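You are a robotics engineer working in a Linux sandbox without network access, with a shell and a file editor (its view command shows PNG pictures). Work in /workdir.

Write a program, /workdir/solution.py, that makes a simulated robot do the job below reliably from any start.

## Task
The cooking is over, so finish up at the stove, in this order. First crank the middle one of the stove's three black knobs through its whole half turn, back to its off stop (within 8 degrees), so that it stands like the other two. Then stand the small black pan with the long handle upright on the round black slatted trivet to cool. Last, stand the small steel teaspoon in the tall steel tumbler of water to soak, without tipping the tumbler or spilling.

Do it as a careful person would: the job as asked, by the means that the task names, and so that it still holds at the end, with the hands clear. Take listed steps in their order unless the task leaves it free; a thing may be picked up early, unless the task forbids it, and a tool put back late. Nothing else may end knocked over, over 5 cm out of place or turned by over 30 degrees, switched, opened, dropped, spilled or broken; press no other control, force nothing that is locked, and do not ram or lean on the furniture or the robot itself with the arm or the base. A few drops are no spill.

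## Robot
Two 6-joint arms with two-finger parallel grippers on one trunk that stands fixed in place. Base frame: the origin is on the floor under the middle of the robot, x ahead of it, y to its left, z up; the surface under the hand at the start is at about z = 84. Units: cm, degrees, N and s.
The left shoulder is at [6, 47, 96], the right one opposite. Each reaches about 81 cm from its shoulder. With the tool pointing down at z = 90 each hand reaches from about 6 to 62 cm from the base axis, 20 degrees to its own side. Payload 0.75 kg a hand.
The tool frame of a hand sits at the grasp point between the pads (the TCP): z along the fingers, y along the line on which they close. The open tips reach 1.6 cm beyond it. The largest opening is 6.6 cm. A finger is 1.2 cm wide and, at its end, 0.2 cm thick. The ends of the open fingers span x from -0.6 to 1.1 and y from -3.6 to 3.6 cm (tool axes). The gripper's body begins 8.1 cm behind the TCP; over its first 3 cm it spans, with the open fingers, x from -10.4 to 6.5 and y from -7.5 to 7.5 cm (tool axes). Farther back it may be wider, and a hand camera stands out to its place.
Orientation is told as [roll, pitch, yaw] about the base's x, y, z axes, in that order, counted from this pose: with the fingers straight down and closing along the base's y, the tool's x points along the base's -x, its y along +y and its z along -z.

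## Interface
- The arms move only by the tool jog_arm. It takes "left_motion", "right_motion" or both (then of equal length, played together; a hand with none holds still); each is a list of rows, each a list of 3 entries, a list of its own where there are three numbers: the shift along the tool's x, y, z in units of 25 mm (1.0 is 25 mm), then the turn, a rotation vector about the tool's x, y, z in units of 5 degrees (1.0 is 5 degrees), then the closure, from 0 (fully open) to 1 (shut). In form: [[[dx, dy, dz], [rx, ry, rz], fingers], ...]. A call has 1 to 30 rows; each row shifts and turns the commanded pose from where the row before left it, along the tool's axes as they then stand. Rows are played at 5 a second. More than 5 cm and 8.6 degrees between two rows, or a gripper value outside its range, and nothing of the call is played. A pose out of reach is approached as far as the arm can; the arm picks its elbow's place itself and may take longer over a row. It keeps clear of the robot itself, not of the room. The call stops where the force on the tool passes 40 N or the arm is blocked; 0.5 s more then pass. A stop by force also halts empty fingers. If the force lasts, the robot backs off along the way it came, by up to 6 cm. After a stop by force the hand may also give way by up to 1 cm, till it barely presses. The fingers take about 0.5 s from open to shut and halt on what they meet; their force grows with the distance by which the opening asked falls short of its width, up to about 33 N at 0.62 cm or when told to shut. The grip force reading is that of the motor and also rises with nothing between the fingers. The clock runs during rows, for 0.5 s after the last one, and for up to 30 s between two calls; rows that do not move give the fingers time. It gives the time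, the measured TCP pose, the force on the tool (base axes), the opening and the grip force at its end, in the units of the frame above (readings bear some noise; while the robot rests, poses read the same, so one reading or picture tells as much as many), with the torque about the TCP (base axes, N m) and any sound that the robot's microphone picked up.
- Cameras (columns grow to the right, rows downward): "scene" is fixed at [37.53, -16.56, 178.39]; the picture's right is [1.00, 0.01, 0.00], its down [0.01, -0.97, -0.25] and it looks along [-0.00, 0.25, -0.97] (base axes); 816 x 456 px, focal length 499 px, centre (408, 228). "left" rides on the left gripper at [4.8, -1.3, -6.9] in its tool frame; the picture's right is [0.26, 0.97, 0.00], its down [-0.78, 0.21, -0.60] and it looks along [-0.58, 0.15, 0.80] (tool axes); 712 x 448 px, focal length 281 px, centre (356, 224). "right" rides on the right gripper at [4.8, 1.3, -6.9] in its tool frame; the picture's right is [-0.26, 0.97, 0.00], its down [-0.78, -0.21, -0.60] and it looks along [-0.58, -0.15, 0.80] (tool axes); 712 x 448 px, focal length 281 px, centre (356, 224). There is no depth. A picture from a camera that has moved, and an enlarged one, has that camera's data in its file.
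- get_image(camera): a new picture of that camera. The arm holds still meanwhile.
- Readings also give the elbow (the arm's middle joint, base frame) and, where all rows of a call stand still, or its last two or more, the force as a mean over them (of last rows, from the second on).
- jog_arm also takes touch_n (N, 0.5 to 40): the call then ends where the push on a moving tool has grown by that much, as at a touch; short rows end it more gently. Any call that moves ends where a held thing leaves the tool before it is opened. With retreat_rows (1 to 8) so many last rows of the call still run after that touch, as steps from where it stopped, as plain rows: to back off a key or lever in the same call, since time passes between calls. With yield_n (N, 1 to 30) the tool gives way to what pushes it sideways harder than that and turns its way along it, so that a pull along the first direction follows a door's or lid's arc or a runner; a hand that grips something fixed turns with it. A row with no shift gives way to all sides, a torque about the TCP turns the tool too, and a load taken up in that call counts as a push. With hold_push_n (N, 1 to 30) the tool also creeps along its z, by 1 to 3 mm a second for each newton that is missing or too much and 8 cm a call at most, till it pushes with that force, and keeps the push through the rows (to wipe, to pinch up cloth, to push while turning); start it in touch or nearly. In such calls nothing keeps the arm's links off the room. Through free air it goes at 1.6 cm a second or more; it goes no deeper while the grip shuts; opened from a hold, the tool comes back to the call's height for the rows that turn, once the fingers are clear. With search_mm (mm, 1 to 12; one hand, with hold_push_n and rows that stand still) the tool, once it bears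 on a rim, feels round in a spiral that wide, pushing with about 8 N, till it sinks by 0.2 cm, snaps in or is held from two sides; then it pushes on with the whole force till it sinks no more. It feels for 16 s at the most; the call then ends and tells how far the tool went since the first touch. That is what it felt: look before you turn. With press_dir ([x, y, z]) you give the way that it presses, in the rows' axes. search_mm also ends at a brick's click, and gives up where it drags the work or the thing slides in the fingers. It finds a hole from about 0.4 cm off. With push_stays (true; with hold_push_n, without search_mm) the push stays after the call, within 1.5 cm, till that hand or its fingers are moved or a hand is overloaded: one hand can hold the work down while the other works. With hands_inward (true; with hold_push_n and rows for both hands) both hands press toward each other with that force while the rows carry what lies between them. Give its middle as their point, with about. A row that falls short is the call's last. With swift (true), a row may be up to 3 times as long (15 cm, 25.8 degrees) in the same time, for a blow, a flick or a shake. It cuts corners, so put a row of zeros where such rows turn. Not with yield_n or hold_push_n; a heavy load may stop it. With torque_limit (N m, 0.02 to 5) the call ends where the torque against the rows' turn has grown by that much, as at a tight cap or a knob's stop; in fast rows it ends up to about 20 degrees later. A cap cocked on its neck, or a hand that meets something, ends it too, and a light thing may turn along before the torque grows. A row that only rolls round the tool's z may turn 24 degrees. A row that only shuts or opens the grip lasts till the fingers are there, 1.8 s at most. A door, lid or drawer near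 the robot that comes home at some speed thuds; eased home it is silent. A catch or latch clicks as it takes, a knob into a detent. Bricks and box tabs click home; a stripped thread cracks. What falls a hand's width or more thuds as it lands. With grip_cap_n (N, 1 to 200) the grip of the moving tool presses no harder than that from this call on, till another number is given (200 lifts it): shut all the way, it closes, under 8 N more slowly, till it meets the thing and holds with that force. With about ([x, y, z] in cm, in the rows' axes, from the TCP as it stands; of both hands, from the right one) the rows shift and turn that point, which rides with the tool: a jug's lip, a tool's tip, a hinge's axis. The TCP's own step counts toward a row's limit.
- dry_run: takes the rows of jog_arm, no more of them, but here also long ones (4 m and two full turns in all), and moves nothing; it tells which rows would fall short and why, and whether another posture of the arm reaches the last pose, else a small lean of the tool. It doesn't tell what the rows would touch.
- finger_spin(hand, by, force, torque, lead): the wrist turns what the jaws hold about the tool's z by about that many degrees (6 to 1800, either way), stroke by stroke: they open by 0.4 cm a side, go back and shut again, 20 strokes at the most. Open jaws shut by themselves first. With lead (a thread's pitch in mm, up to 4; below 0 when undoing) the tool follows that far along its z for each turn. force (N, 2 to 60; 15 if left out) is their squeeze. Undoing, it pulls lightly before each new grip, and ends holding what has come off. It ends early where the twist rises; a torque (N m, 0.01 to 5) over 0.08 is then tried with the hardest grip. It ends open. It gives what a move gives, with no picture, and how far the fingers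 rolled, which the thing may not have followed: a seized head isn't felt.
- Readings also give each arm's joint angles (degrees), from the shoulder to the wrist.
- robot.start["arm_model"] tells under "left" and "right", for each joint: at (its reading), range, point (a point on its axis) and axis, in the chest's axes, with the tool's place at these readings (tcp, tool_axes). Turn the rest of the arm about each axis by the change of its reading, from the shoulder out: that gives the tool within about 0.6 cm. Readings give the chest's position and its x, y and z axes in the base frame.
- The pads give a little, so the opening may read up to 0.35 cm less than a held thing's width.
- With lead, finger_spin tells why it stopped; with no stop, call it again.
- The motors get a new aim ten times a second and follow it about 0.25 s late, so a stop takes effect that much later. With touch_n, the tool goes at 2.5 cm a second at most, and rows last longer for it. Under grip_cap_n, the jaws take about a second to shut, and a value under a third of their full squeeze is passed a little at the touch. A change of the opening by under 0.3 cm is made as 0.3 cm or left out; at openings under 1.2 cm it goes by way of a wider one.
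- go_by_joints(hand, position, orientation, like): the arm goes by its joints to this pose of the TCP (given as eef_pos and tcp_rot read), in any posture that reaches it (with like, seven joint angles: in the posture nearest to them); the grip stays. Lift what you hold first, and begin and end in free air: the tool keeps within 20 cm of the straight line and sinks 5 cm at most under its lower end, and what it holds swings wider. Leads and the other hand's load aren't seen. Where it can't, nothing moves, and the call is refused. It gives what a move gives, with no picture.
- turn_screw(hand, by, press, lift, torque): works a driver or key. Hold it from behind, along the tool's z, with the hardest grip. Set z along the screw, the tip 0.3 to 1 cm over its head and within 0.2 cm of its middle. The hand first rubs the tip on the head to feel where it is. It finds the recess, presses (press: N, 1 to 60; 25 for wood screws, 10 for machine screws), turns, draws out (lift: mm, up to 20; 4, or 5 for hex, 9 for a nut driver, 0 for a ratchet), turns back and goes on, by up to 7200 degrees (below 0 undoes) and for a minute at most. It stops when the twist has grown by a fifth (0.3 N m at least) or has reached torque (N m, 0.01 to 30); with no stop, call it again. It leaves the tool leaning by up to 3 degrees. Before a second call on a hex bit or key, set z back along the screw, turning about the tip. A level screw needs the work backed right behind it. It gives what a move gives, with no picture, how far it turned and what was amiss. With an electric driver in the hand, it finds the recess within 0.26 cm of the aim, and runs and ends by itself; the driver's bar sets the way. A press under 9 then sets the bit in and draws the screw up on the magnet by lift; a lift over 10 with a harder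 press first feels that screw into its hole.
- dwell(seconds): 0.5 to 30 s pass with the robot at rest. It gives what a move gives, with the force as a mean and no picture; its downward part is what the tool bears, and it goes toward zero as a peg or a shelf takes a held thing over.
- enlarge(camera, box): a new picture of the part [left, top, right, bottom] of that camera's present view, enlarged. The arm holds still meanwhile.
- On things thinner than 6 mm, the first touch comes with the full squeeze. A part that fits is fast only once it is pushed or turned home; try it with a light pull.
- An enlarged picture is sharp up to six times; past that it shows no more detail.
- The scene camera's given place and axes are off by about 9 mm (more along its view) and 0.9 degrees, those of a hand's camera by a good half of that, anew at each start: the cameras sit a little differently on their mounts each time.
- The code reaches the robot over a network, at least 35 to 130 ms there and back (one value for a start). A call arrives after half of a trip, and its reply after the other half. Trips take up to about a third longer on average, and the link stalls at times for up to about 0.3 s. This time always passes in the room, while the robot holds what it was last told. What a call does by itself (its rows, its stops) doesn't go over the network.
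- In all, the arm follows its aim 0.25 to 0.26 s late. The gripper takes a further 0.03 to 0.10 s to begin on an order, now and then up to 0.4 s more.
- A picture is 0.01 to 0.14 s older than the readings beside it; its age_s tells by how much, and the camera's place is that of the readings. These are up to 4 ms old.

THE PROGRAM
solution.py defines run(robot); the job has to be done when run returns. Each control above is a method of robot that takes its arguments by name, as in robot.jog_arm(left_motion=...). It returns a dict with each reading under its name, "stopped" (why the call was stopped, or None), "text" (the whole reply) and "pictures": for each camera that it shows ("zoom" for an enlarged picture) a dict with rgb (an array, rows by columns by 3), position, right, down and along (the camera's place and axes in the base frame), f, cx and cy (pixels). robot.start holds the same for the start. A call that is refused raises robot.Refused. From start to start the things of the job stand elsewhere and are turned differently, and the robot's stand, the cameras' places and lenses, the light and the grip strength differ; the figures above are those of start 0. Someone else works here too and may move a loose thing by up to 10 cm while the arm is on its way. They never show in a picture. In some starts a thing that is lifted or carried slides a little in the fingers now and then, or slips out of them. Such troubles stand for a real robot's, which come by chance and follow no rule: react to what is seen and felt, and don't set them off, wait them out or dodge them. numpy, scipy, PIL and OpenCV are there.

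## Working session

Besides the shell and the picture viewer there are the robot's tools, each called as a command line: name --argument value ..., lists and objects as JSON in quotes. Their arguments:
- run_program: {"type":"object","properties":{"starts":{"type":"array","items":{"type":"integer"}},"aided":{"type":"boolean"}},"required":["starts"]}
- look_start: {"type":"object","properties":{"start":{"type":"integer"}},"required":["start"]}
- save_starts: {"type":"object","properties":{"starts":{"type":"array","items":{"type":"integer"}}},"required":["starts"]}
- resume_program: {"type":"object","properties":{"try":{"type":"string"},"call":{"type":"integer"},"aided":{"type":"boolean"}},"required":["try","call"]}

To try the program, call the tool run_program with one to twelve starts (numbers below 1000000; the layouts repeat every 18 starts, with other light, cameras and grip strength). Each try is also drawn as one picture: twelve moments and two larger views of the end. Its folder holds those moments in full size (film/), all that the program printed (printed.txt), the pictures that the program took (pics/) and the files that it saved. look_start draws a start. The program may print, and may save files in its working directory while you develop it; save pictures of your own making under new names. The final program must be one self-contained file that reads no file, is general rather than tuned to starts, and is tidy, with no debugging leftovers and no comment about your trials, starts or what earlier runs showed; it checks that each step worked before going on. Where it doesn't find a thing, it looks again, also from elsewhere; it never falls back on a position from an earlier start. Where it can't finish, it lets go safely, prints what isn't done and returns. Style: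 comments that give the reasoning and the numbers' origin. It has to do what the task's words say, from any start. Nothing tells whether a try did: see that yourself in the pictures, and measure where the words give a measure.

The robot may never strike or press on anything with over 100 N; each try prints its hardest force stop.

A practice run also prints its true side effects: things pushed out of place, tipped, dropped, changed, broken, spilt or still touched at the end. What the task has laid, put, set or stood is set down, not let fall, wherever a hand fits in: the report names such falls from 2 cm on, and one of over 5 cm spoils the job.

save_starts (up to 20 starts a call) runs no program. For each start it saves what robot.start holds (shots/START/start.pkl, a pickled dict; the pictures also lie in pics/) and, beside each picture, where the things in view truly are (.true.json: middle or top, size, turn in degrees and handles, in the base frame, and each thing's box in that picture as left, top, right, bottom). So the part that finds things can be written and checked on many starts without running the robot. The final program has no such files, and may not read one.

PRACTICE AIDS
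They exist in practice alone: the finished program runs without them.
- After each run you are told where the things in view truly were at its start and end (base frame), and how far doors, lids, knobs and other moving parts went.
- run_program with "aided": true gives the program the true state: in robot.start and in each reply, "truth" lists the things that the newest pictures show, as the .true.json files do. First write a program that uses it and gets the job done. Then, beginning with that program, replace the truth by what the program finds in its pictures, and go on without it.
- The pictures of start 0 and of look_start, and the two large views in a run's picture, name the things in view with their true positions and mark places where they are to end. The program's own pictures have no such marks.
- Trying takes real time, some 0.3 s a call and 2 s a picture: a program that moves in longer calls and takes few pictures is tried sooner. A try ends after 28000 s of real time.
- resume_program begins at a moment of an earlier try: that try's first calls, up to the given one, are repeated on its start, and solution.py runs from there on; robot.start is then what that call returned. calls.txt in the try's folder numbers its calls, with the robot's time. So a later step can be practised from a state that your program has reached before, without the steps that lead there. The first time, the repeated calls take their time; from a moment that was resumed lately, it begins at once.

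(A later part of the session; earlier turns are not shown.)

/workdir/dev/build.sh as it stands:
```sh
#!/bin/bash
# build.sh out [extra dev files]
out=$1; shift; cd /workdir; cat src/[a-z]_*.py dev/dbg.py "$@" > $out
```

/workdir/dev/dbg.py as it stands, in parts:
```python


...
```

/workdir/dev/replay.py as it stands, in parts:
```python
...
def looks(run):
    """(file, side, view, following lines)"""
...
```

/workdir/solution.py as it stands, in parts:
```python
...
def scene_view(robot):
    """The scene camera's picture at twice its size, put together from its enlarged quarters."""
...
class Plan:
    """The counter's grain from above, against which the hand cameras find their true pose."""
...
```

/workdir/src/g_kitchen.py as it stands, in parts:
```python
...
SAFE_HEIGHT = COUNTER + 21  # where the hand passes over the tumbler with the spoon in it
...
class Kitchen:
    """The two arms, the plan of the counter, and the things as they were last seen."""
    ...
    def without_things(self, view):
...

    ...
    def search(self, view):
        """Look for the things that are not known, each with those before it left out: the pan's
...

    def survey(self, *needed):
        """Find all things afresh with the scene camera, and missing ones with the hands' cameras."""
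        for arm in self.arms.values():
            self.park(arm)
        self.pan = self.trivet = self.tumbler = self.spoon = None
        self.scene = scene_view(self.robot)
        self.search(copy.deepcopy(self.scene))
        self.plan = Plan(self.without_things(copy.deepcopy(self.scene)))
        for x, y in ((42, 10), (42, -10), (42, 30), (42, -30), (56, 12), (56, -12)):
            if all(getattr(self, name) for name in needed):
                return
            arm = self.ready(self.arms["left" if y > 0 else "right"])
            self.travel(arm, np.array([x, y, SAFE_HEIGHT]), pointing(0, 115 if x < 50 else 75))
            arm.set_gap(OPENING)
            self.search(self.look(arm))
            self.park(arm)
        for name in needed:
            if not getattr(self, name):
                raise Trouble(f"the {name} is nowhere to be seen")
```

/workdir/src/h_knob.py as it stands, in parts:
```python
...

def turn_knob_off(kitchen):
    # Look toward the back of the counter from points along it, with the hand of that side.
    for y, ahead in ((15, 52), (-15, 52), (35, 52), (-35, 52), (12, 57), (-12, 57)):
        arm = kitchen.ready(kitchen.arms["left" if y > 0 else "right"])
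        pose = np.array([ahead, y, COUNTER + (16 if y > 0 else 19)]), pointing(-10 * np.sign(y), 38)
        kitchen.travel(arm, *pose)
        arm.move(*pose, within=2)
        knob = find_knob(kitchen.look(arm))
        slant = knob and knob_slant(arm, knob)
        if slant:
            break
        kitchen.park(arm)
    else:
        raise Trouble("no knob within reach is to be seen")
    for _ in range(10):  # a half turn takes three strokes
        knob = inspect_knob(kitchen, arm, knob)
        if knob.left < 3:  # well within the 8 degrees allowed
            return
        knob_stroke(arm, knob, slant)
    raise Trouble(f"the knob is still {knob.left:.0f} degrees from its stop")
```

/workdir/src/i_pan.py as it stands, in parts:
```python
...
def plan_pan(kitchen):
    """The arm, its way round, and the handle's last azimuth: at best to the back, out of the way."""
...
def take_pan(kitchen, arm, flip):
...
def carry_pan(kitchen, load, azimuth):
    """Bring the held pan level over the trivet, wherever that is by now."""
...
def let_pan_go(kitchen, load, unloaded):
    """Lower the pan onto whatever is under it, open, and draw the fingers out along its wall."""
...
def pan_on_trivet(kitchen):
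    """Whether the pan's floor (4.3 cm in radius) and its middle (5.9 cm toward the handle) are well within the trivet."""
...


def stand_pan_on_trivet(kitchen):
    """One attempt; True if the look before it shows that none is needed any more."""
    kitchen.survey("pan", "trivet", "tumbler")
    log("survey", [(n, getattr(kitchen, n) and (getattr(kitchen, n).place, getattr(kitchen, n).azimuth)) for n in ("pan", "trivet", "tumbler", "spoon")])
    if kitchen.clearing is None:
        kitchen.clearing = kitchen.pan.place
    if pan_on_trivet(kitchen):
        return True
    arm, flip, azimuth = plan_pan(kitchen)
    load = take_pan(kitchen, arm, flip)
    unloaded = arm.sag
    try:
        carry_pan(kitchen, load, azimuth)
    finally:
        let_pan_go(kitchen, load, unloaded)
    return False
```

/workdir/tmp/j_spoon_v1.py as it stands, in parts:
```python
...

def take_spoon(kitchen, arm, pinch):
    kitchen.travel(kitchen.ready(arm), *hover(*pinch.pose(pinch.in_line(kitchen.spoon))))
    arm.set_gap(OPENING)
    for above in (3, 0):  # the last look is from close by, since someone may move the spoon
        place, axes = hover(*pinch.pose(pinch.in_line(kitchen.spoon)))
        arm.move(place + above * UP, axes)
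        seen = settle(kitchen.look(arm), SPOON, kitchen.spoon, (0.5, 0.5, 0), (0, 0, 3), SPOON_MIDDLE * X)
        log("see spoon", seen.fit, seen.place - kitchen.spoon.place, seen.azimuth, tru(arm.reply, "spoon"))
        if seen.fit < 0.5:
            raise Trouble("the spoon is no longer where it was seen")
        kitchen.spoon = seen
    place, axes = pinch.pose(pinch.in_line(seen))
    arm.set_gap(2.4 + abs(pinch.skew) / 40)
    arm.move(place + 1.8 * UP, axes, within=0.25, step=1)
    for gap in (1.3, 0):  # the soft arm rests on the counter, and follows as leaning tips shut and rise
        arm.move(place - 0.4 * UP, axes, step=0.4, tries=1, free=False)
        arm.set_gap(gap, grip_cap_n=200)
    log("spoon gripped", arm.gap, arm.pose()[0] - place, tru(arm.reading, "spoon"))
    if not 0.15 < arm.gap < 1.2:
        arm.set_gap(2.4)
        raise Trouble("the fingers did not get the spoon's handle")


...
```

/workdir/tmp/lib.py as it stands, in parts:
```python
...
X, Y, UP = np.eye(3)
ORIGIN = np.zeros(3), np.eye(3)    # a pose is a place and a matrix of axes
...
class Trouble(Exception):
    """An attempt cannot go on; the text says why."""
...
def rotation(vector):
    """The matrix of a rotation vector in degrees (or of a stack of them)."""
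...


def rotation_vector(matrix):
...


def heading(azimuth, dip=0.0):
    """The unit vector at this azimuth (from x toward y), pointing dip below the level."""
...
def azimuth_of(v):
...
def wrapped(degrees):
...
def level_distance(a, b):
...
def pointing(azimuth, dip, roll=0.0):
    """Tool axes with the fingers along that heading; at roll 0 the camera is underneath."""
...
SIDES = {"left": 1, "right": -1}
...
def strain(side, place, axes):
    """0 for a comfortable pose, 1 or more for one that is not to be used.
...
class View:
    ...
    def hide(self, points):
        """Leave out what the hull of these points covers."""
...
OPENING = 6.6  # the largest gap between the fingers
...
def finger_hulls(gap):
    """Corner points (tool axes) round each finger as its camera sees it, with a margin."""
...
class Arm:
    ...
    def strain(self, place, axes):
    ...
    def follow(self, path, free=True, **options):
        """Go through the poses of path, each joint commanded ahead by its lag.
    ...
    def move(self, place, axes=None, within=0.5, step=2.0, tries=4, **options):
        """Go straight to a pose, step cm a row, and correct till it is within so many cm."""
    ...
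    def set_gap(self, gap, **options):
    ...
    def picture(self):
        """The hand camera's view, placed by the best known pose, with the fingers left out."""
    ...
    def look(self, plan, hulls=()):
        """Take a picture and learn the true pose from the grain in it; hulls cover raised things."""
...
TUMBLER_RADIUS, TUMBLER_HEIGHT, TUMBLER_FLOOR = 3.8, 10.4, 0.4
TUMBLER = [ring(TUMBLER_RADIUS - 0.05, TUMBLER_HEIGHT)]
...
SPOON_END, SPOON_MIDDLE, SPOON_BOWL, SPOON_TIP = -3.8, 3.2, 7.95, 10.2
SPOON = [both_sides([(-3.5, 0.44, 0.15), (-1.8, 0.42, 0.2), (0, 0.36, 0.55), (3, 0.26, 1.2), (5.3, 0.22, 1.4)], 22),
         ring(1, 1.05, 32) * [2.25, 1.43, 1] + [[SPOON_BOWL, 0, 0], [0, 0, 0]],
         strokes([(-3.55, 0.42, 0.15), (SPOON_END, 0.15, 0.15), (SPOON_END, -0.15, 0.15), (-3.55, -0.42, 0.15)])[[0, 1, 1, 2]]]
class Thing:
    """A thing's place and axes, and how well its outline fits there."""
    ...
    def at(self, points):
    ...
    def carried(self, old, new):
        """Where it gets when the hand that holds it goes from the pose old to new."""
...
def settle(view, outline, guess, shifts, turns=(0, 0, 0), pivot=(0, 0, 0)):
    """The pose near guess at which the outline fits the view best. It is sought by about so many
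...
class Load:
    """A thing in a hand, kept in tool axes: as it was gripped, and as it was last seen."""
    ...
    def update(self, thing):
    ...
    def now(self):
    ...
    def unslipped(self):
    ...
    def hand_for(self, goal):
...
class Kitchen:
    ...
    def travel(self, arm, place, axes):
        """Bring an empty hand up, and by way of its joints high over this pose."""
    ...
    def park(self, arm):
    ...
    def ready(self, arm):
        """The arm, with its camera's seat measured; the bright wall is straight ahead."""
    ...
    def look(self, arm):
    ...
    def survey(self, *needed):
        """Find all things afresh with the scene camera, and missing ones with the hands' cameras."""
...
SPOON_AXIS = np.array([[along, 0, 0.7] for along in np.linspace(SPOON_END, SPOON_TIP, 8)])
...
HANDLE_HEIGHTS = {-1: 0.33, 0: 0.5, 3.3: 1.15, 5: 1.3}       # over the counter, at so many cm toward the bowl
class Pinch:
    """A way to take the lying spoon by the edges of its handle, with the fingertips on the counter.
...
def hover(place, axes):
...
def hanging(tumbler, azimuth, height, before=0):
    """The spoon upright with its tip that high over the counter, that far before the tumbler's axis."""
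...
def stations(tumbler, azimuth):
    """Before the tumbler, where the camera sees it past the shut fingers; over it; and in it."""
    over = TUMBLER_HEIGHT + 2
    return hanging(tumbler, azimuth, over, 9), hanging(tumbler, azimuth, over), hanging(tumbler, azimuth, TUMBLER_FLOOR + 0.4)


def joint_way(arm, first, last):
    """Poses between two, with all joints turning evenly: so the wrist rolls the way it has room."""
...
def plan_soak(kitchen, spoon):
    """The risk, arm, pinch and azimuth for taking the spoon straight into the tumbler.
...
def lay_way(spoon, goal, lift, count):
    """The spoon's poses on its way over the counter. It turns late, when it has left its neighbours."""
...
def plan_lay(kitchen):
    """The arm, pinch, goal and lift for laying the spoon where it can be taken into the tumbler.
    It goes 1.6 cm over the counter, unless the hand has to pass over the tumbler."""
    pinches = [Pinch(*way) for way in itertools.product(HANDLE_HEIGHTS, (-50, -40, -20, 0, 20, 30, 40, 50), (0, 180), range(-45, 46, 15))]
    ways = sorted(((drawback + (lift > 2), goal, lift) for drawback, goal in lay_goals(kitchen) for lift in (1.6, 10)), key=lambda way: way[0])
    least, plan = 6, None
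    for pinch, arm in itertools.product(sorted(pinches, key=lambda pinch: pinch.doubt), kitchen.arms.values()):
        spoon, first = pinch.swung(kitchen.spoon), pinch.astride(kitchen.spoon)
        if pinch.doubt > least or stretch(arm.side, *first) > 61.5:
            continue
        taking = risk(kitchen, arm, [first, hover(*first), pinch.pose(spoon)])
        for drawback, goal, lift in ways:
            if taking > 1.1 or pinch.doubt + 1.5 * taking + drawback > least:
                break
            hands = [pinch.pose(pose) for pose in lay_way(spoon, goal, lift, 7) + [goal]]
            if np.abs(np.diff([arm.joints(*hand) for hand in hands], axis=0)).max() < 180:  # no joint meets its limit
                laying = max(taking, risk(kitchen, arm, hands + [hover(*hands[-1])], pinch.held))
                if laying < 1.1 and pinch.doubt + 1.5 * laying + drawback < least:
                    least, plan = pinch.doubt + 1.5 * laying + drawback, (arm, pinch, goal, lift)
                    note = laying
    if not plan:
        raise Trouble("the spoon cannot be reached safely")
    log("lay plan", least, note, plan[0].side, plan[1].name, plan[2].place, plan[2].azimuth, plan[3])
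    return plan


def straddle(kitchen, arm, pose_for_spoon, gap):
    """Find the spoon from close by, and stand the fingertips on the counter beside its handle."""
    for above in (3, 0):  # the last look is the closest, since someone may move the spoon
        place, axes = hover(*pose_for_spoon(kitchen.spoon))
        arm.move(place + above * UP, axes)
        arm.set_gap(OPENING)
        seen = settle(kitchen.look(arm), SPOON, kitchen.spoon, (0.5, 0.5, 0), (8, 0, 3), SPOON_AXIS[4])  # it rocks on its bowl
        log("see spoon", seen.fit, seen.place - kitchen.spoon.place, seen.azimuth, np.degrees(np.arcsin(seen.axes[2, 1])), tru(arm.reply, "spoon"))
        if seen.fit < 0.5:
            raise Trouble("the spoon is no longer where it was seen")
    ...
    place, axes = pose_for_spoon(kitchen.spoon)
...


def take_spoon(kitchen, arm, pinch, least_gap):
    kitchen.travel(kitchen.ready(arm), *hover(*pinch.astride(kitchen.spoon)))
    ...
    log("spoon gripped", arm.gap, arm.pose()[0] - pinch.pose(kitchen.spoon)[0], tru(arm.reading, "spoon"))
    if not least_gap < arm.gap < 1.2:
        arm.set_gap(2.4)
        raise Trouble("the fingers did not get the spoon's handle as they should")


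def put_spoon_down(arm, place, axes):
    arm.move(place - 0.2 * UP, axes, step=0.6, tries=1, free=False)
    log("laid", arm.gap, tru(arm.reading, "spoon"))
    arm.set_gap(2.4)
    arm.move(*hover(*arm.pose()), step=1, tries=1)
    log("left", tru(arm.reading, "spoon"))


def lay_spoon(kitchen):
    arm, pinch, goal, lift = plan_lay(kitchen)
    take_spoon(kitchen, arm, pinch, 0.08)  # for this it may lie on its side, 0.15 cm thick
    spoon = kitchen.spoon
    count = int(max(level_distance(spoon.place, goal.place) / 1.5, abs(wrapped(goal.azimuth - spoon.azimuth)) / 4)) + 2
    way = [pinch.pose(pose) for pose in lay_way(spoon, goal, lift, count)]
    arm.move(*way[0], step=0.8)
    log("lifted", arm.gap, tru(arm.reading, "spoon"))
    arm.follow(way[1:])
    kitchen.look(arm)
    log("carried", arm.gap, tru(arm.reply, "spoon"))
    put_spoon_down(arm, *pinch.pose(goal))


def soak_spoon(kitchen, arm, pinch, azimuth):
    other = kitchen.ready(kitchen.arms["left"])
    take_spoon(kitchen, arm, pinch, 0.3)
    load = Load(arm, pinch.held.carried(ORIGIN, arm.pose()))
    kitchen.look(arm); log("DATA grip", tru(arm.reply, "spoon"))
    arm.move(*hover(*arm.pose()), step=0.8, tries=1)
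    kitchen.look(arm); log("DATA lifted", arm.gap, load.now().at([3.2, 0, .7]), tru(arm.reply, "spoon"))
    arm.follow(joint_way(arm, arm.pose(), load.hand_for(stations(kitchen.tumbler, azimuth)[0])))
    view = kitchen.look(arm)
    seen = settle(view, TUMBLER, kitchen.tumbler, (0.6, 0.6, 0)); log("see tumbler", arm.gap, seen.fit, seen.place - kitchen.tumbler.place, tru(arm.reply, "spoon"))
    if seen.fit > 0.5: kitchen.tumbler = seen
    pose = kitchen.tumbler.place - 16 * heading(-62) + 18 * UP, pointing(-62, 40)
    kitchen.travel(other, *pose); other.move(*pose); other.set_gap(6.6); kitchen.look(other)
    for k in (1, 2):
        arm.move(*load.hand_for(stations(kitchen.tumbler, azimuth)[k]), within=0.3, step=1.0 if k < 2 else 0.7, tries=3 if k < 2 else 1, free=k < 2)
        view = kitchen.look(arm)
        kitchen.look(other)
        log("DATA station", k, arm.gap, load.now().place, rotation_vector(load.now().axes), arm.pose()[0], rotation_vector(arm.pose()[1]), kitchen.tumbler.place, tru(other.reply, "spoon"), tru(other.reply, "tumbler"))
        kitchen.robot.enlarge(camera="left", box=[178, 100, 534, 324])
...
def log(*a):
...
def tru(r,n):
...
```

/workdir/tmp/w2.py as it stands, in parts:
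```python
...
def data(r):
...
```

View /workdir/tmp/o.png

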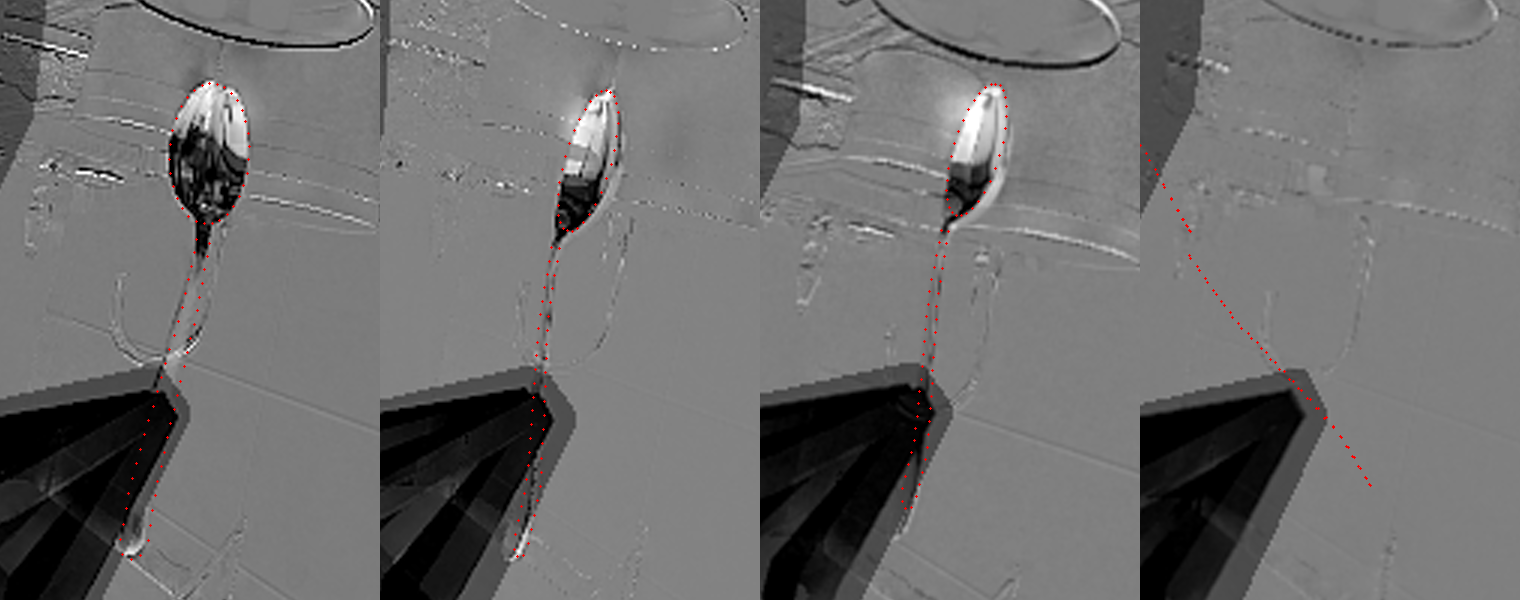

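```bash
cd /workdir
python - <<'EOF'
s=open('src/j_spoon.py').read()
s=s.replace("over = TUMBLER_HEIGHT + 2\n","over = TUMBLER_HEIGHT + 3.5  # leaves room for a spoon that has slid in the fingers\n")
s=s.replace("hanging(tumbler, azimuth, TUMBLER_FLOOR + 0.4)","hanging(tumbler, azimuth, TUMBLER_FLOOR)")
s=s.replace("""    pinches = [Pinch(*way) for way in itertools.product(HANDLE_HEIGHTS, (-50, -40, -20, 0, 20, 30, 40, 50), (0, 180), range(-45, 46, 15))]
""","""    pinches = [Pinch(along, pitch, roll, swing) for along in HANDLE_HEIGHTS for pitch in (-50, -40, -20, 0, 20, 30, 40, 50)
               for roll in (0, 180) for swing in (range(-45, 46, 15) if along <= 0 else [0])]  # pushed nearer the bowl, all of it slides
""")
s=s.replace("def take_spoon(kitchen, arm, pinch, least_gap):","def take_spoon(kitchen, arm, pinch):")
s=s.replace("""    if not least_gap < arm.gap < 1.2:
        arm.set_gap(2.4)
        raise Trouble("the fingers did not get the spoon's handle as they should")
""","""    if not holds_spoon(arm):
        arm.set_gap(2.4)
        raise Trouble("the fingers did not get the spoon's handle")
""")
s=s.replace("def straddle(",'''def holds_spoon(arm):
    """The gap reads 0.4 to 0.7 across the handle's edges, and 0.15 once it has rolled on its side."""
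    return 0.07 < arm.gap < 1.2


def straddle(''')
a=s.index("def put_spoon_down")
s=s[:a]+'''def put_spoon_down(arm, place, axes):
    if holds_spoon(arm):
        arm.move(place - 0.2 * UP, axes, step=0.6, tries=1, free=False)
        log("laid", arm.gap, tru(arm.reading, "spoon"))
        arm.set_gap(2.4)
    arm.move(*hover(*arm.pose()), step=1, tries=1)
    log("left", tru(arm.reading, "spoon"))


def lay_spoon(kitchen):
    arm, pinch, goal, lift = plan_lay(kitchen)
    take_spoon(kitchen, arm, pinch)
    spoon = kitchen.spoon
    count = int(max(level_distance(spoon.place, goal.place) / 1.5, abs(wrapped(goal.azimuth - spoon.azimuth)) / 4)) + 2
    way = [pinch.pose(pose) for pose in lay_way(spoon, goal, lift, count)]
    arm.move(*way[0], step=0.8)
    log("lifted", arm.gap, tru(arm.reading, "spoon"))
    if holds_spoon(arm) and arm.follow(way[1:]):
        kitchen.look(arm)
    log("carried", arm.gap, tru(arm.reading, "spoon"))
    below = arm.pose()[0] - lift * UP, arm.pose()[1]  # where a stop has ended the way
    put_spoon_down(arm, *(below if arm.reading["stopped"] else pinch.pose(goal)))


class Watch:
    """The free hand's camera, held still beside the tumbler. The mirroring spoon is lost among
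    the tins behind it, but stands out in the difference from a picture taken before it came."""

    def __init__(self, kitchen, arm, azimuth):
        self.arm, self.tumbler = arm, kitchen.tumbler
        azimuth -= 62 * SIDES[arm.side]  # aslant: the spoon's swing shows from the side, its bowl from the front
        pose = self.tumbler.place - 16 * heading(azimuth) + 18 * UP, pointing(azimuth, 40)
        kitchen.travel(arm, *pose)
        arm.set_gap(OPENING)
        arm.move(*pose, within=1)
        self.before = kitchen.look(arm)

    def change(self, holder):
        view, (place, axes) = self.arm.picture(), holder.pose()
        seen = settle(view, TUMBLER, self.tumbler, (0.5, 0.5, 0))
        log("watch tumbler", seen.fit, seen.place - self.tumbler.place)
        if seen.fit < 0.55 or level_distance(seen.place, self.tumbler.place) > 1.8:
            raise Trouble("the tumbler is no longer where it was seen")
        view.grey -= self.before.grey
        for hull in finger_hulls(holder.gap):
            view.hide(place + hull @ axes.T)
        return view

    def measure(self, load):
        """How the spoon hangs: between the pads it can slide, swing, and roll on either side."""
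        view, held, fits = self.change(load.arm), load.unslipped(), []
        pads = HANDLE_HEIGHTS[0] * UP
        for roll in (0,) if load.arm.gap > 0.3 else (90, -90):
            freedom = ((1, 0.4, 0), (0, 0, 9)) if roll else ((1, 0, 0.4), (0, 9, 0))
            axes = [held.axes @ rotation(swing * Y) @ rotation(roll * heading(0, -11)) for swing in (0, 25, -25, 50)]  # the handle's slope
            fits.append(max((settle(view, SPOON, Thing(held.at(pads) - turn @ pads, turn), *freedom, pads) for turn in axes), key=lambda seen: seen.fit))
        log("hanging", load.arm.gap, [(seen.fit, seen.at(SPOON_AXIS[-1]) - self.tumbler.place, rotation_vector(held.axes.T @ seen.axes)) for seen in fits], tru(self.arm.reply, "spoon"))
        if max(seen.fit for seen in fits) < 0.2:  # an empty hand gives under 0.1
            raise Trouble("the spoon cannot be seen in the hand")
        weights = [np.exp(seen.fit / 0.07) for seen in fits]  # where the side is in doubt, the middle is safe
        end, tip = np.average([seen.at(SPOON_AXIS[[0, -1]]) for seen in fits], 0, weights)
        along, _, across = (tip - end) @ held.axes
        axes = held.axes @ rotation(-azimuth_of([along, across]) * Y)
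        load.update(Thing(tip - axes @ SPOON_AXIS[-1], axes))

    def spoon_stands(self, holder):
        """Whether the end of a handle has appeared over the rim, leaning any way."""
        view, end = self.change(holder), [SPOON[0][SPOON[0][:, 0, 0] < -0.5], SPOON[2]]
        fits = []
        for azimuth, lean in itertools.product(range(0, 360, 45), (-16, 16)):
            upright = hanging(self.tumbler, azimuth, TUMBLER_FLOOR)
            axes = upright.axes @ rotation(lean * Y)
            fits.append(settle(view, end, Thing(upright.at(SPOON_BOWL * X) - SPOON_BOWL * axes[:, 0], axes), (0.15, 0.3, 0.3), (0, 6, 5), SPOON_BOWL * X).fit)
        log("stands", np.round(fits, 2))
        return max(fits) > 0.25


def bring_spoon(kitchen, load, azimuth):
    """Lift the spoon, turn it bowl down on the way, and find the tumbler with this hand's camera."""
    arm = load.arm
    arm.move(*hover(*arm.pose()), step=0.8, tries=1)
    log("lifted", arm.gap, tru(arm.reading, "spoon"))
    if holds_spoon(arm):
        arm.follow(joint_way(arm, arm.pose(), load.hand_for(stations(kitchen.tumbler, azimuth)[0])))
    if not holds_spoon(arm):
        raise Trouble("the spoon has slipped out of the fingers")
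    seen = settle(kitchen.look(arm), TUMBLER, kitchen.tumbler, (0.6, 0.6, 0))
    log("see tumbler", arm.gap, seen.fit, seen.place - kitchen.tumbler.place, tru(arm.reply, "spoon"))
    if seen.fit < 0.45 or level_distance(seen.place, kitchen.tumbler.place) > 2:
        raise Trouble("the tumbler is no longer where it was seen")
    kitchen.tumbler = seen


def aim_spoon(kitchen, load, azimuth, watch):
    """Hang the spoon over the tumbler's middle. The bowl has 2 cm to spare at the rim, and a
    sideways push of a newton there would tip the tumbler."""
    arm, over = load.arm, stations(kitchen.tumbler, azimuth)[1]
    for _ in range(4):
        if max(arm.strain(*load.hand_for(goal)) for goal in stations(kitchen.tumbler, azimuth)[1:]) > 1.1:
            break
        arm.move(*load.hand_for(over), within=0.4, step=1.2)
        if not holds_spoon(arm):
            return
        kitchen.look(arm)
        watch.measure(load)
        if level_distance(load.now().at(SPOON_AXIS[2:]), over.place - 0.7 * over.axes[:, 2] * -1).max() < 1:
            return
    raise Trouble("the spoon hangs too badly in the fingers")


def soak_spoon(kitchen, arm, pinch, azimuth):
    other, = (hand for hand in kitchen.arms.values() if hand is not arm)
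    kitchen.park(kitchen.ready(other))
    take_spoon(kitchen, arm, pinch)
    grip = arm.pose()
    load = Load(arm, pinch.held.carried(ORIGIN, grip))
    try:
        bring_spoon(kitchen, load, azimuth)
        before = arm.pose()
        watch = Watch(kitchen, other, azimuth)
        aim_spoon(kitchen, load, azimuth, watch)
    except Trouble:
        if holds_spoon(arm):  # back the way it came
            kitchen.park(other)
            arm.move(*pinch.pose(stations(kitchen.tumbler, azimuth)[0]), within=1)
            arm.follow(joint_way(arm, arm.pose(), hover(*grip)))
        put_spoon_down(arm, *grip)
        raise
    if holds_spoon(arm):
        arm.move(*load.hand_for(stations(kitchen.tumbler, azimuth)[2]), step=0.7, tries=1, free=False)
    log("down", arm.gap, load.now().at(SPOON_AXIS[-1]) - kitchen.tumbler.place, arm.reading[arm.side + "_ft_force"], tru(arm.reading, "spoon"), tru(arm.reading, "tumbler"))
    arm.set_gap(3)
    place, axes = arm.pose()
    arm.move(place - 6 * axes[:, 2] + 2 * UP, step=0.8, tries=1)
    arm.move(*before, tries=1)
    log("end", tru(arm.reading, "spoon"), tru(arm.reading, "tumbler"))
    return watch.spoon_stands(arm)


def stand_spoon_in_tumbler(kitchen):
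    """One attempt; True if the spoon is seen standing in the tumbler after it."""
    kitchen.survey("pan", "trivet", "tumbler", "spoon")
    danger, *plan = plan_soak(kitchen, kitchen.spoon)
    log("soak plan", kitchen.spoon.place, kitchen.spoon.azimuth, danger, plan[0].side, plan[2])
    if danger < 0.8:
        return soak_spoon(kitchen, *plan)
    lay_spoon(kitchen)
    return False


'''
s=s.replace("level_distance(load.now().at(SPOON_AXIS[2:]), over.place - 0.7 * over.axes[:, 2] * -1).max() < 1","level_distance(load.now().at(SPOON_AXIS[2:]), kitchen.tumbler.place).max() < 0.9")
open('src/j_spoon.py','w').write(s)
EOF
dev/build.sh tmp/lib.py; cat > tmp/w3.py <<'EOF'
import sys,time; sys.path[:0]=['dev','tmp']
from replay import *; from w2 import data
class A: pass
for r in ('023_start3','023_start0','023_start10','023_start1'):
    e,v,g,hand,T,gap,tr=data(r); print(r,tr)
    L=[l for l in looks('runs/'+r) if l[1]=='left'][-4:]
    w=Watch.__new__(Watch); w.tumbler=T; w.before=e; w.arm=A(); w.arm.reply={}; w.arm.picture=lambda: v
    h=A(); h.pose=lambda: hand; h.gap=gap or .6
    ld=Load(h,g)
    try: w.measure(ld); print('  ->',ld.now().at(SPOON_AXIS[[2,-1]]).ravel()-np.tile(T.place,2))
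    except Trouble as x: print(x)
    v=L[3][2]; h.gap=6.6; h.pose=lambda:(hand[0]-11.5*UP-6*hand[1][:,2]+2*UP,hand[1]); t=time.time(); print(w.spoon_stands(h),time.time()-t)
EOF
python tmp/w3.py; python tmp/sp.py | cut -c1-120
```

```text
023_start3 T:spoon [44.4, -17.6, 103.4] yaw -71.0 tilt 99 z [96.3, 110.5] 
watch tumbler 0.88 [-0.28 0.12 0.00]
hanging 0.16 ((0.53 [0.65 -1.99 12.79] [87.29 10.90 5.86]) (0.33 [-0.81 1.17 13.34] [-88.07 4.04 -13.00])) T:spoon -
  -> [ 0.01 -1.94 22.8   0.57 -1.83 12.82]
watch tumbler 0.79 [-0.28 0.21 0.00]
stands [0.33 0.45 0.30 0.37 0.74 0.25 0.76 0.23 0.48 0.32 0.35 0.37 0.27 0.61 0.27 0.74]
True 0.558046817779541
023_start0 T:spoon [44.0, -16.8, 103.9] yaw 12.0 tilt 93 z [96.9, 110.9] 
watch tumbler 0.89 [-0.21 0.55 0.00]
hanging 0.67 ((0.39 [0.36 0.26 12.81] [-0.00 3.49 -0.00])) T:spoon -
  -> [-0.15  0.24 22.8   0.36  0.26 12.81]
watch tumbler 0.84 [-0.22 0.58 0.00]
stands [0.89 0.90 0.90 0.88 0.90 0.18 0.57 0.76 0.25 0.91 0.13 0.84 0.21 0.90 0.79 0.66]
True 0.602123498916626
023_start10 T:spoon [44.4, -17.3, 103.3] yaw 3.0 tilt 95 z [96.3, 110.3] 
watch tumbler 0.91 [-0.40 0.60 0.00]
hanging 0.67 ((0.43 [0.82 -0.18 12.23] [-0.00 4.40 -0.00])) T:spoon -
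  -> [-0.01 -0.21 22.19  0.82 -0.18 12.23]
watch tumbler 0.91 [-0.35 0.52 0.00]
stands [0.69 0.55 0.33 0.52 0.54 0.60 0.67 0.49 0.67 0.62 0.42 0.76 0.70 0.51 0.56 0.60]
True 0.6667609214782715
023_start1 T:spoon [40.3, 6.9, 84.7] yaw 42.0 tilt 13 z [83.7, 85.8] 
watch tumbler 0.83 [-0.03 0.17 0.00]
hanging 0.60 ((0.08 [3.97 0.08 24.64] [0.00 55.62 -0.00])) T:spoon -
the spoon cannot be seen in the hand
watch tumbler 0.83 [-0.03 0.19 0.00]
stands [0.12 0.09 0.23 0.24 0.24 0.14 0.25 0.15 0.29 0.10 0.11 0.26 0.15 -0.02 0.15 0.25]
True 0.6355342864990234
start 0
[0, 0, 0] direct 2.00 0 lay plan 1.07 0.16 left (0 40 0 45) [38.99 3.11 84.00] 20.00 1.60
      then 0.00 0 1.2s
[0.7, -8.2, 0] direct 2.00 0 lay plan 2.59 1.01 left (-1 50 0 30) [38.99 3.11 84.00] 20.00 1.60
      then 0.00 0 1.2s
[1.4, 6.2, 0] direct 2.00 0 lay plan 1.08 0.20 left (0 30 0 45) [38.99 3.11 84.00] 20.00 1.60
      then 0.00 0 1.3s
[-7, 3, 0] direct 2.00 0 lay plan 0.47 0.00 left (0 30 0 15) [38.99 3.11 84.00] 20.00 1.60
      then 0.00 0 1.2s
[0, -10, 0] direct 2.00 0 lay plan 4.00 0.89 right (5 -40 180 0) [45.01 5.29 84.00] -160.00 10
      then 2.00 0 1.5s
[0, -6, 0] direct 2.00 0 lay plan 1.74 0.56 left (0 50 0 45) [38.99 3.11 84.00] 20.00 1.60
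      then 0.00 0 1.1s
start 1
[0, 0, 0] direct 2.00 0 lay plan 1.12 0.13 left (0 30 0 45) [38.99 5.11 84.00] 20.00 1.60
      then 0.00 0 1.2s
[0.7, -8.2, 0] direct 2.00 0 lay plan 2.31 0.77 left (-1 40 0 30) [38.99 5.11 84.00] 20.00 1.60
      then 0.00 0 1.2s
[1.4, 6.2, 0] direct 2.00 0 lay plan 0.76 0.09 left (0 30 0 15) [38.99 5.11 84.00] 20.00 1.60
      then 0.00 0 1.1s
[-7, 3, 0] direct 2.00 0 lay plan 0.27 0.00 left (3.30 30 0 0) [38.99 5.11 84.00] 20.00 1.60
      then 0.00 0 1.0s
[0, -10, 0] direct 2.00 0 lay plan 3.15 0.93 left (0 50 0 15) [38.99 5.11 84.00] 20.00 10
      then 0.00 0 1.6s
[0, -6, 0] direct 2.00 0 lay plan 1.49 0.12 left (-1 40 0 45) [38.99 5.11 84.00] 20.00 1.60
      then 0.00 0 1.1s
start 14
[0, 0, 0] direct 2.00 0 lay plan 1.46 0.27 left (0 40 0 45) [40.99 5.11 84.00] 20.00 1.60
      then 0.00 0 1.1s
[0.7, -8.2, 0] direct 2.00 0 lay plan 2.85 1.04 left (-1 50 0 30) [40.99 5.11 84.00] 20.00 1.60
      then 0.00 0 1.0s
[1.4, 6.2, 0] direct 2.00 0 lay plan 1.63 0.39 left (0 40 0 45) [40.99 5.11 84.00] 20.00 1.60
      then 0.00 0 1.0s
[-7, 3, 0] direct 2.00 0 lay plan 0.69 0.00 left (0 30 0 15) [40.99 5.11 84.00] 20.00 1.60
      then 0.00 0 1.1s
[0, -10, 0] direct 2.00 0 the spoon cannot be reached safely
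[0, -6, 0] direct 2.00 0 lay plan 2.22 0.74 left (0 50 0 45) [40.99 5.11 84.00] 20.00 1.60
      then 0.00 0 1.0s
```

```bash
cd /workdir && python - <<'EOF'
s=open('src/j_spoon.py').read()
s=s.replace("return max(fits) > 0.25","return max(fits) > 0.5  # a handle gives over 0.7, an empty tumbler under 0.3")
s=s.replace('''    """One attempt; True if the spoon is seen standing in the tumbler after it."""
    kitchen.survey("pan", "trivet", "tumbler", "spoon")
''','''    """One attempt; True if the spoon is seen standing in the tumbler after it."""
    kitchen.need("tumbler", "spoon")
''')
open('src/j_spoon.py','w').write(s)
s=open('src/i_pan.py').read()
a=s.index("def stand_pan_on_trivet")
s=s[:a]+'''def stand_pan_on_trivet(kitchen):
    kitchen.need("tumbler")
    arm, flip, azimuth = plan_pan(kitchen)
    load = take_pan(kitchen, arm, flip)
    unloaded = arm.sag
    try:
        carry_pan(kitchen, load, azimuth)
    finally:
        let_pan_go(kitchen, load, unloaded)


'''
open('src/i_pan.py','w').write(s)
s=open('src/g_kitchen.py').read()
a=s.index("    def survey(")
s=s[:a]+'''    def survey(self):
        """Find all things afresh with the scene camera, since anyone may have moved them."""
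        for arm in self.arms.values():
            self.park(arm)
        self.pan = self.trivet = self.tumbler = self.spoon = None
        scene = scene_view(self.robot)
        self.search(copy.deepcopy(scene))
        self.plan = Plan(self.without_things(scene))
        log("survey", [(n, getattr(self, n) and (getattr(self, n).place, getattr(self, n).azimuth, getattr(self, n).fit)) for n in ("pan", "trivet", "tumbler", "spoon")])

    def need(self, *names):
        """Make sure that these things are known; missing ones are sought with the hands' cameras."""
        posts = [(42, 10), (42, -10), (42, 30), (42, -30), (56, 12), (56, -12)]
        while missing := [name for name in names if not getattr(self, name)]:
            if not posts:
                raise Trouble(f"the {missing[0]} is nowhere to be seen")
            x, y = posts.pop(0)
            arm = self.ready(self.arms["left" if y > 0 else "right"])
            self.travel(arm, np.array([x, y, SAFE_HEIGHT]), pointing(0, 115 if x < 50 else 75))
            arm.set_gap(OPENING)
            self.search(self.look(arm))
            self.park(arm)
        if self.clearing is None and self.pan:
            self.clearing = self.pan.place


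'''
open('src/g_kitchen.py','w').write(s)
open('src/z_run.py','w').write('''# ------------------------------------------------------------------------------------- the job

STEPS = ("turn the middle knob off", "stand the pan on the trivet", "stand the teaspoon in the tumbler")


def run(robot):
    """Look over the counter, try the first step that is not done, and so on till all are."""
    kitchen = Kitchen(robot)
    knob_off = pan_stands = spoon_stands = False
    troubles = []
    for _ in range(24):  # five rounds do it where nothing slips or is moved
        try:
            kitchen.survey()
            if not knob_off:
                knob_off = turn_knob_off(kitchen)
                continue
            kitchen.need("pan", "trivet")
            pan_stands = pan_on_trivet(kitchen)
            if not pan_stands:
                stand_pan_on_trivet(kitchen)
            elif not spoon_stands:
                spoon_stands = stand_spoon_in_tumbler(kitchen)
            else:
                break
        except (Trouble, robot.Refused) as trouble:
            log("TROUBLE", trouble)
            troubles.append(str(trouble))
            if troubles.count(troubles[-1]) > 5:
                break
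    for arm in kitchen.arms.values():
        kitchen.park(arm)
    undone = [step for step, done in zip(STEPS, (knob_off, pan_stands, spoon_stands)) if not done]
    print(f"Not done: {'; '.join(undone)}. Troubles: {'; '.join(dict.fromkeys(troubles)) or 'none'}." if undone else "All done.")
''')
s=open('src/h_knob.py').read()
s=s.replace("""def turn_knob_off(kitchen):
""",'''def turn_knob_off(kitchen):
    """Turn the knob stroke by stroke; True once its mark is seen at the off stop."""
''').replace("""allowed
            return
""","""allowed
            return True
""")
open('src/h_knob.py','w').write(s+"\n\n")
EOF
dev/build.sh solution.py; python -c "import ast;ast.parse(open('solution.py').read())"; cp solution.py tmp/sol_v1.py
```

```text
(no output)
```

run_program --starts '[1,3,6,13]' --aided true

```text
start 1: the program ran to its end; ended at 577 s after 305 calls; force stops 0; side effects: none; picture: runs/024_start1/film.png
truly, at the start (base frame, cm): middle gas knob middle [72.7, 17.4, 88.9], turned to 180.0 degrees (shut 0.0, open 180.0); small black tempering pan middle [42.0, 3.2, 87.3], turned -90.0 degrees; trivet top [38.0, 33.0, 85.8], turned -90.0 degrees; teaspoon middle [55.0, 0.0, 84.7], turned -90.0 degrees; trivet middle [38.0, 33.0, 84.9], turned -90.0 degrees; steel tumbler middle [44.0, -12.0, 89.2], turned -90.0 degrees; lighter plunger middle [60.1, 1.4, 85.0], slid to -0.0 (shut 0.0, open 1.4); left gas knob middle [72.7, 28.3, 88.9], turned to -0.0 degrees (shut 0.0, open 180.0); kitchen scale middle [40.0, -37.0, 84.9], turned -86.0 degrees; steel gas lighter middle [68.0, -0.5, 84.9], turned 166.0 degrees; right gas knob middle [72.7, 6.2, 88.9], turned to -0.0 degrees (shut 0.0, open 180.0); kitchen scale tare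 button middle [31.8, -43.1, 85.9], slid to -0.0 (shut 0.0, open 0.2); pot tongs handle middle [66.0, 45.9, 85.3], turned to -6.0 degrees (shut -6.0, open 35.0); steel pot tongs middle [63.6, 47.2, 85.6], turned 151.0 degrees
truly, at the end (base frame, cm): middle gas knob middle [72.7, 17.4, 88.9], turned to -0.0 degrees (shut 0.0, open 180.0); small black tempering pan middle [41.8, 32.1, 89.1], turned -3.0 degrees; trivet top [38.0, 33.0, 85.8], turned -90.0 degrees; teaspoon middle [43.6, -10.4, 90.8], turned -84.0 degrees; tumbler top [44.0, -12.0, 84.4], turned -90.0 degrees; trivet middle [38.0, 33.0, 84.9], turned -90.0 degrees; steel tumbler middle [44.0, -12.0, 89.2], turned -90.0 degrees; kitchen scale tare button middle [31.8, -43.1, 85.9], slid to -0.0 (shut 0.0, open 0.2); kitchen scale middle [40.0, -37.0, 84.9], turned -86.0 degrees
truly, parts that move: middle gas knob turns from 0 (shut) to 180 (open) degrees: 180 at the start, -0 to 180 on the way, -0 at the end; lighter plunger slides from 0 (shut) to 14 (open) mm: -0 at the start, -0 to -0 on the way, -0 at the end; left gas knob turns from 0 (shut) to 180 (open) degrees: -0 at the start, -0 to -0 on the way, -0 at the end; right gas knob turns from 0 (shut) to 180 (open) degrees: -0 at the start, -0 to -0 on the way, -0 at the end; kitchen scale tare button slides from 0 (shut) to 2 (open) mm: -0 at the start, -0 to -0 on the way, -0 at the end; pot tongs handle turns from -6 (shut) to 35 (open) degrees: -6 at the start, -6 to -6 on the way, -6 at the end; left cupboard door turns from 0 (shut) to 108 (open) degrees: 0 at the start, 0 to 0 on the way, 0 at the end
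All done.

start 3: the program ran to its end; ended at 335 s after 206 calls; force stops 0; side effects: none; picture: runs/024_start3/film.png
truly, at the start (base frame, cm): middle gas knob middle [72.7, 12.4, 88.9], turned to 180.0 degrees (shut 0.0, open 180.0); small black tempering pan middle [42.0, -1.7, 87.3], turned -90.0 degrees; trivet top [38.0, 28.0, 85.8], turned -90.0 degrees; teaspoon middle [55.0, -5.0, 84.7], turned -90.0 degrees; tumbler top [44.0, -17.0, 84.4], turned -90.0 degrees; steel tumbler middle [44.0, -17.0, 89.2], turned -90.0 degrees; trivet middle [38.0, 28.0, 84.9], turned -90.0 degrees; lighter plunger middle [60.1, -3.6, 85.0], slid to -0.0 (shut 0.0, open 1.4); steel gas lighter middle [68.0, -5.5, 84.9], turned 166.0 degrees; kitchen scale middle [40.0, -42.0, 84.9], turned -86.0 degrees; right gas knob middle [72.7, 1.2, 88.9], turned to -0.0 degrees (shut 0.0, open 180.0); kitchen scale tare button middle [31.8, -48.1, 85.9], slid to -0.0 (shut 0.0, open 0.2); tall steel besan tin lid middle [65.0, -40.0, 96.5], turned -90.0 degrees
truly, at the end (base frame, cm): middle gas knob middle [72.7, 12.4, 88.9], turned to -0.0 degrees (shut 0.0, open 180.0); small black tempering pan middle [42.1, 27.9, 89.1], turned 2.0 degrees; trivet top [38.0, 28.0, 85.8], turned -90.0 degrees; teaspoon middle [46.0, -17.2, 91.1], turned 166.0 degrees; tumbler top [44.0, -17.0, 84.4], turned -90.0 degrees; steel tumbler middle [44.0, -17.0, 89.2], turned -90.0 degrees; trivet middle [38.0, 28.0, 84.9], turned -90.0 degrees; kitchen scale tare button middle [31.8, -48.1, 85.9], slid to -0.0 (shut 0.0, open 0.2); kitchen scale middle [40.0, -42.0, 84.9], turned -86.0 degrees
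truly, parts that move: middle gas knob turns from 0 (shut) to 180 (open) degrees: 180 at the start, -0 to 180 on the way, -0 at the end; lighter plunger slides from 0 (shut) to 14 (open) mm: -0 at the start, -0 to -0 on the way, -0 at the end; right gas knob turns from 0 (shut) to 180 (open) degrees: -0 at the start, -0 to -0 on the way, -0 at the end; kitchen scale tare button slides from 0 (shut) to 2 (open) mm: -0 at the start, -0 to -0 on the way, -0 at the end; left gas knob turns from 0 (shut) to 180 (open) degrees: -0 at the start, -0 to -0 on the way, -0 at the end; pot tongs handle turns from -6 (shut) to 35 (open) degrees: -6 at the start, -6 to -6 on the way, -6 at the end
All done.

start 6: the program ran to its end; ended at 310 s after 188 calls; force stops 0; side effects: none; picture: runs/024_start6/film.png
truly, at the start (base frame, cm): middle gas knob middle [72.7, 12.4, 88.9], turned to 180.0 degrees (shut 0.0, open 180.0); small black tempering pan middle [42.0, -1.7, 87.3], turned -90.0 degrees; trivet top [38.0, 28.0, 85.8], turned -90.0 degrees; teaspoon middle [55.0, -5.0, 84.7], turned -90.0 degrees; tumbler top [44.0, -17.0, 84.4], turned -90.0 degrees; steel tumbler middle [44.0, -17.0, 89.2], turned -90.0 degrees; trivet middle [38.0, 28.0, 84.9], turned -90.0 degrees; lighter plunger middle [60.1, -3.6, 85.0], slid to -0.0 (shut 0.0, open 1.4); kitchen scale middle [40.0, -42.0, 84.9], turned -86.0 degrees; kitchen scale tare button middle [31.8, -48.1, 85.9], slid to -0.0 (shut 0.0, open 0.2); steel gas lighter middle [68.0, -5.5, 84.9], turned 166.0 degrees; tall steel besan tin lid middle [65.0, -40.0, 96.5], turned -90.0 degrees; tall steel besan tin middle [65.0, -40.0, 90.5], turned -90.0 degrees; right gas knob middle [72.7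, 1.2, 88.9], turned to -0.0 degrees (shut 0.0, open 180.0)
truly, at the end (base frame, cm): middle gas knob middle [72.7, 12.4, 88.9], turned to 0.0 degrees (shut 0.0, open 180.0); small black tempering pan middle [42.2, 27.7, 89.1], turned -1.0 degrees; trivet top [38.0, 28.0, 85.8], turned -90.0 degrees; teaspoon middle [45.1, -15.6, 91.0], turned -143.0 degrees; tumbler top [44.1, -16.9, 84.4], turned -86.0 degrees; trivet middle [38.0, 28.0, 84.9], turned -90.0 degrees; steel tumbler middle [44.1, -16.9, 89.2], turned -86.0 degrees; kitchen scale tare button middle [31.8, -48.1, 85.9], slid to -0.0 (shut 0.0, open 0.2); kitchen scale middle [40.0, -42.0, 84.9], turned -86.0 degrees
truly, parts that move: middle gas knob turns from 0 (shut) to 180 (open) degrees: 180 at the start, -0 to 180 on the way, 0 at the end; lighter plunger slides from 0 (shut) to 14 (open) mm: -0 at the start, -0 to -0 on the way, -0 at the end; kitchen scale tare button slides from 0 (shut) to 2 (open) mm: -0 at the start, -0 to -0 on the way, -0 at the end; right gas knob turns from 0 (shut) to 180 (open) degrees: -0 at the start, -0 to -0 on the way, -0 at the end; left gas knob turns from 0 (shut) to 180 (open) degrees: -0 at the start, -0 to -0 on the way, -0 at the end; pot tongs handle turns from -6 (shut) to 35 (open) degrees: -6 at the start, -6 to -6 on the way, -6 at the end
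All done.

start 13: the program ran to its end; ended at 572 s after 353 calls; force stops 0; side effects: none; picture: runs/024_start13/film.png
truly, at the start (base frame, cm): middle gas knob middle [72.7, 17.4, 88.9], turned to 180.0 degrees (shut 0.0, open 180.0); small black tempering pan middle [42.0, 3.2, 87.3], turned -90.0 degrees; trivet top [38.0, 33.0, 85.8], turned -90.0 degrees; teaspoon middle [55.0, 0.0, 84.7], turned -90.0 degrees; steel tumbler middle [44.0, -12.0, 89.2], turned -90.0 degrees; trivet middle [38.0, 33.0, 84.9], turned -90.0 degrees; kitchen scale middle [40.0, -37.0, 84.9], turned -86.0 degrees; lighter plunger middle [60.1, 1.4, 85.0], slid to -0.0 (shut 0.0, open 1.4); kitchen scale tare button middle [31.8, -43.1, 85.9], slid to -0.0 (shut 0.0, open 0.2); steel gas lighter middle [68.0, -0.5, 84.9], turned 166.0 degrees; tall steel besan tin lid middle [65.0, -35.0, 96.5], turned -90.0 degrees; tall steel besan tin middle [65.0, -35.0, 90.5], turned -90.0 degrees; right gas knob middle [72.7, 6.2, 88.9], turned to -0.0 degrees (shut 0.0, open 180.0)
truly, at the end (base frame, cm): middle gas knob middle [72.7, 17.4, 88.9], turned to 0.7 degrees (shut 0.0, open 180.0); small black tempering pan middle [43.4, 33.3, 89.1], turned 5.0 degrees; trivet top [38.0, 33.0, 85.8], turned -90.0 degrees; teaspoon middle [46.1, -12.8, 91.2], turned 178.0 degrees; tumbler top [44.0, -12.0, 84.4], turned -90.0 degrees; steel tumbler middle [44.0, -12.0, 89.2], turned -90.0 degrees; trivet middle [38.0, 33.0, 84.9], turned -90.0 degrees; kitchen scale tare button middle [31.8, -43.1, 85.9], slid to -0.0 (shut 0.0, open 0.2); kitchen scale middle [40.0, -37.0, 84.9], turned -86.0 degrees
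truly, parts that move: middle gas knob turns from 0 (shut) to 180 (open) degrees: 180 at the start, 0.7 to 180 on the way, 0.7 at the end; lighter plunger slides from 0 (shut) to 14 (open) mm: -0 at the start, -0 to -0 on the way, -0 at the end; kitchen scale tare button slides from 0 (shut) to 2 (open) mm: -0 at the start, -0 to -0 on the way, -0 at the end; right gas knob turns from 0 (shut) to 180 (open) degrees: -0 at the start, -0 to -0 on the way, -0 at the end; left gas knob turns from 0 (shut) to 180 (open) degrees: -0 at the start, -0 to -0 on the way, -0 at the end; pot tongs handle turns from -6 (shut) to 35 (open) degrees: -6 at the start, -6 to -6 on the way, -6 at the end
Not done: stand the teaspoon in the tumbler. Troubles: the tumbler is no longer where it was seen; the spoon is no longer where it was seen.
```

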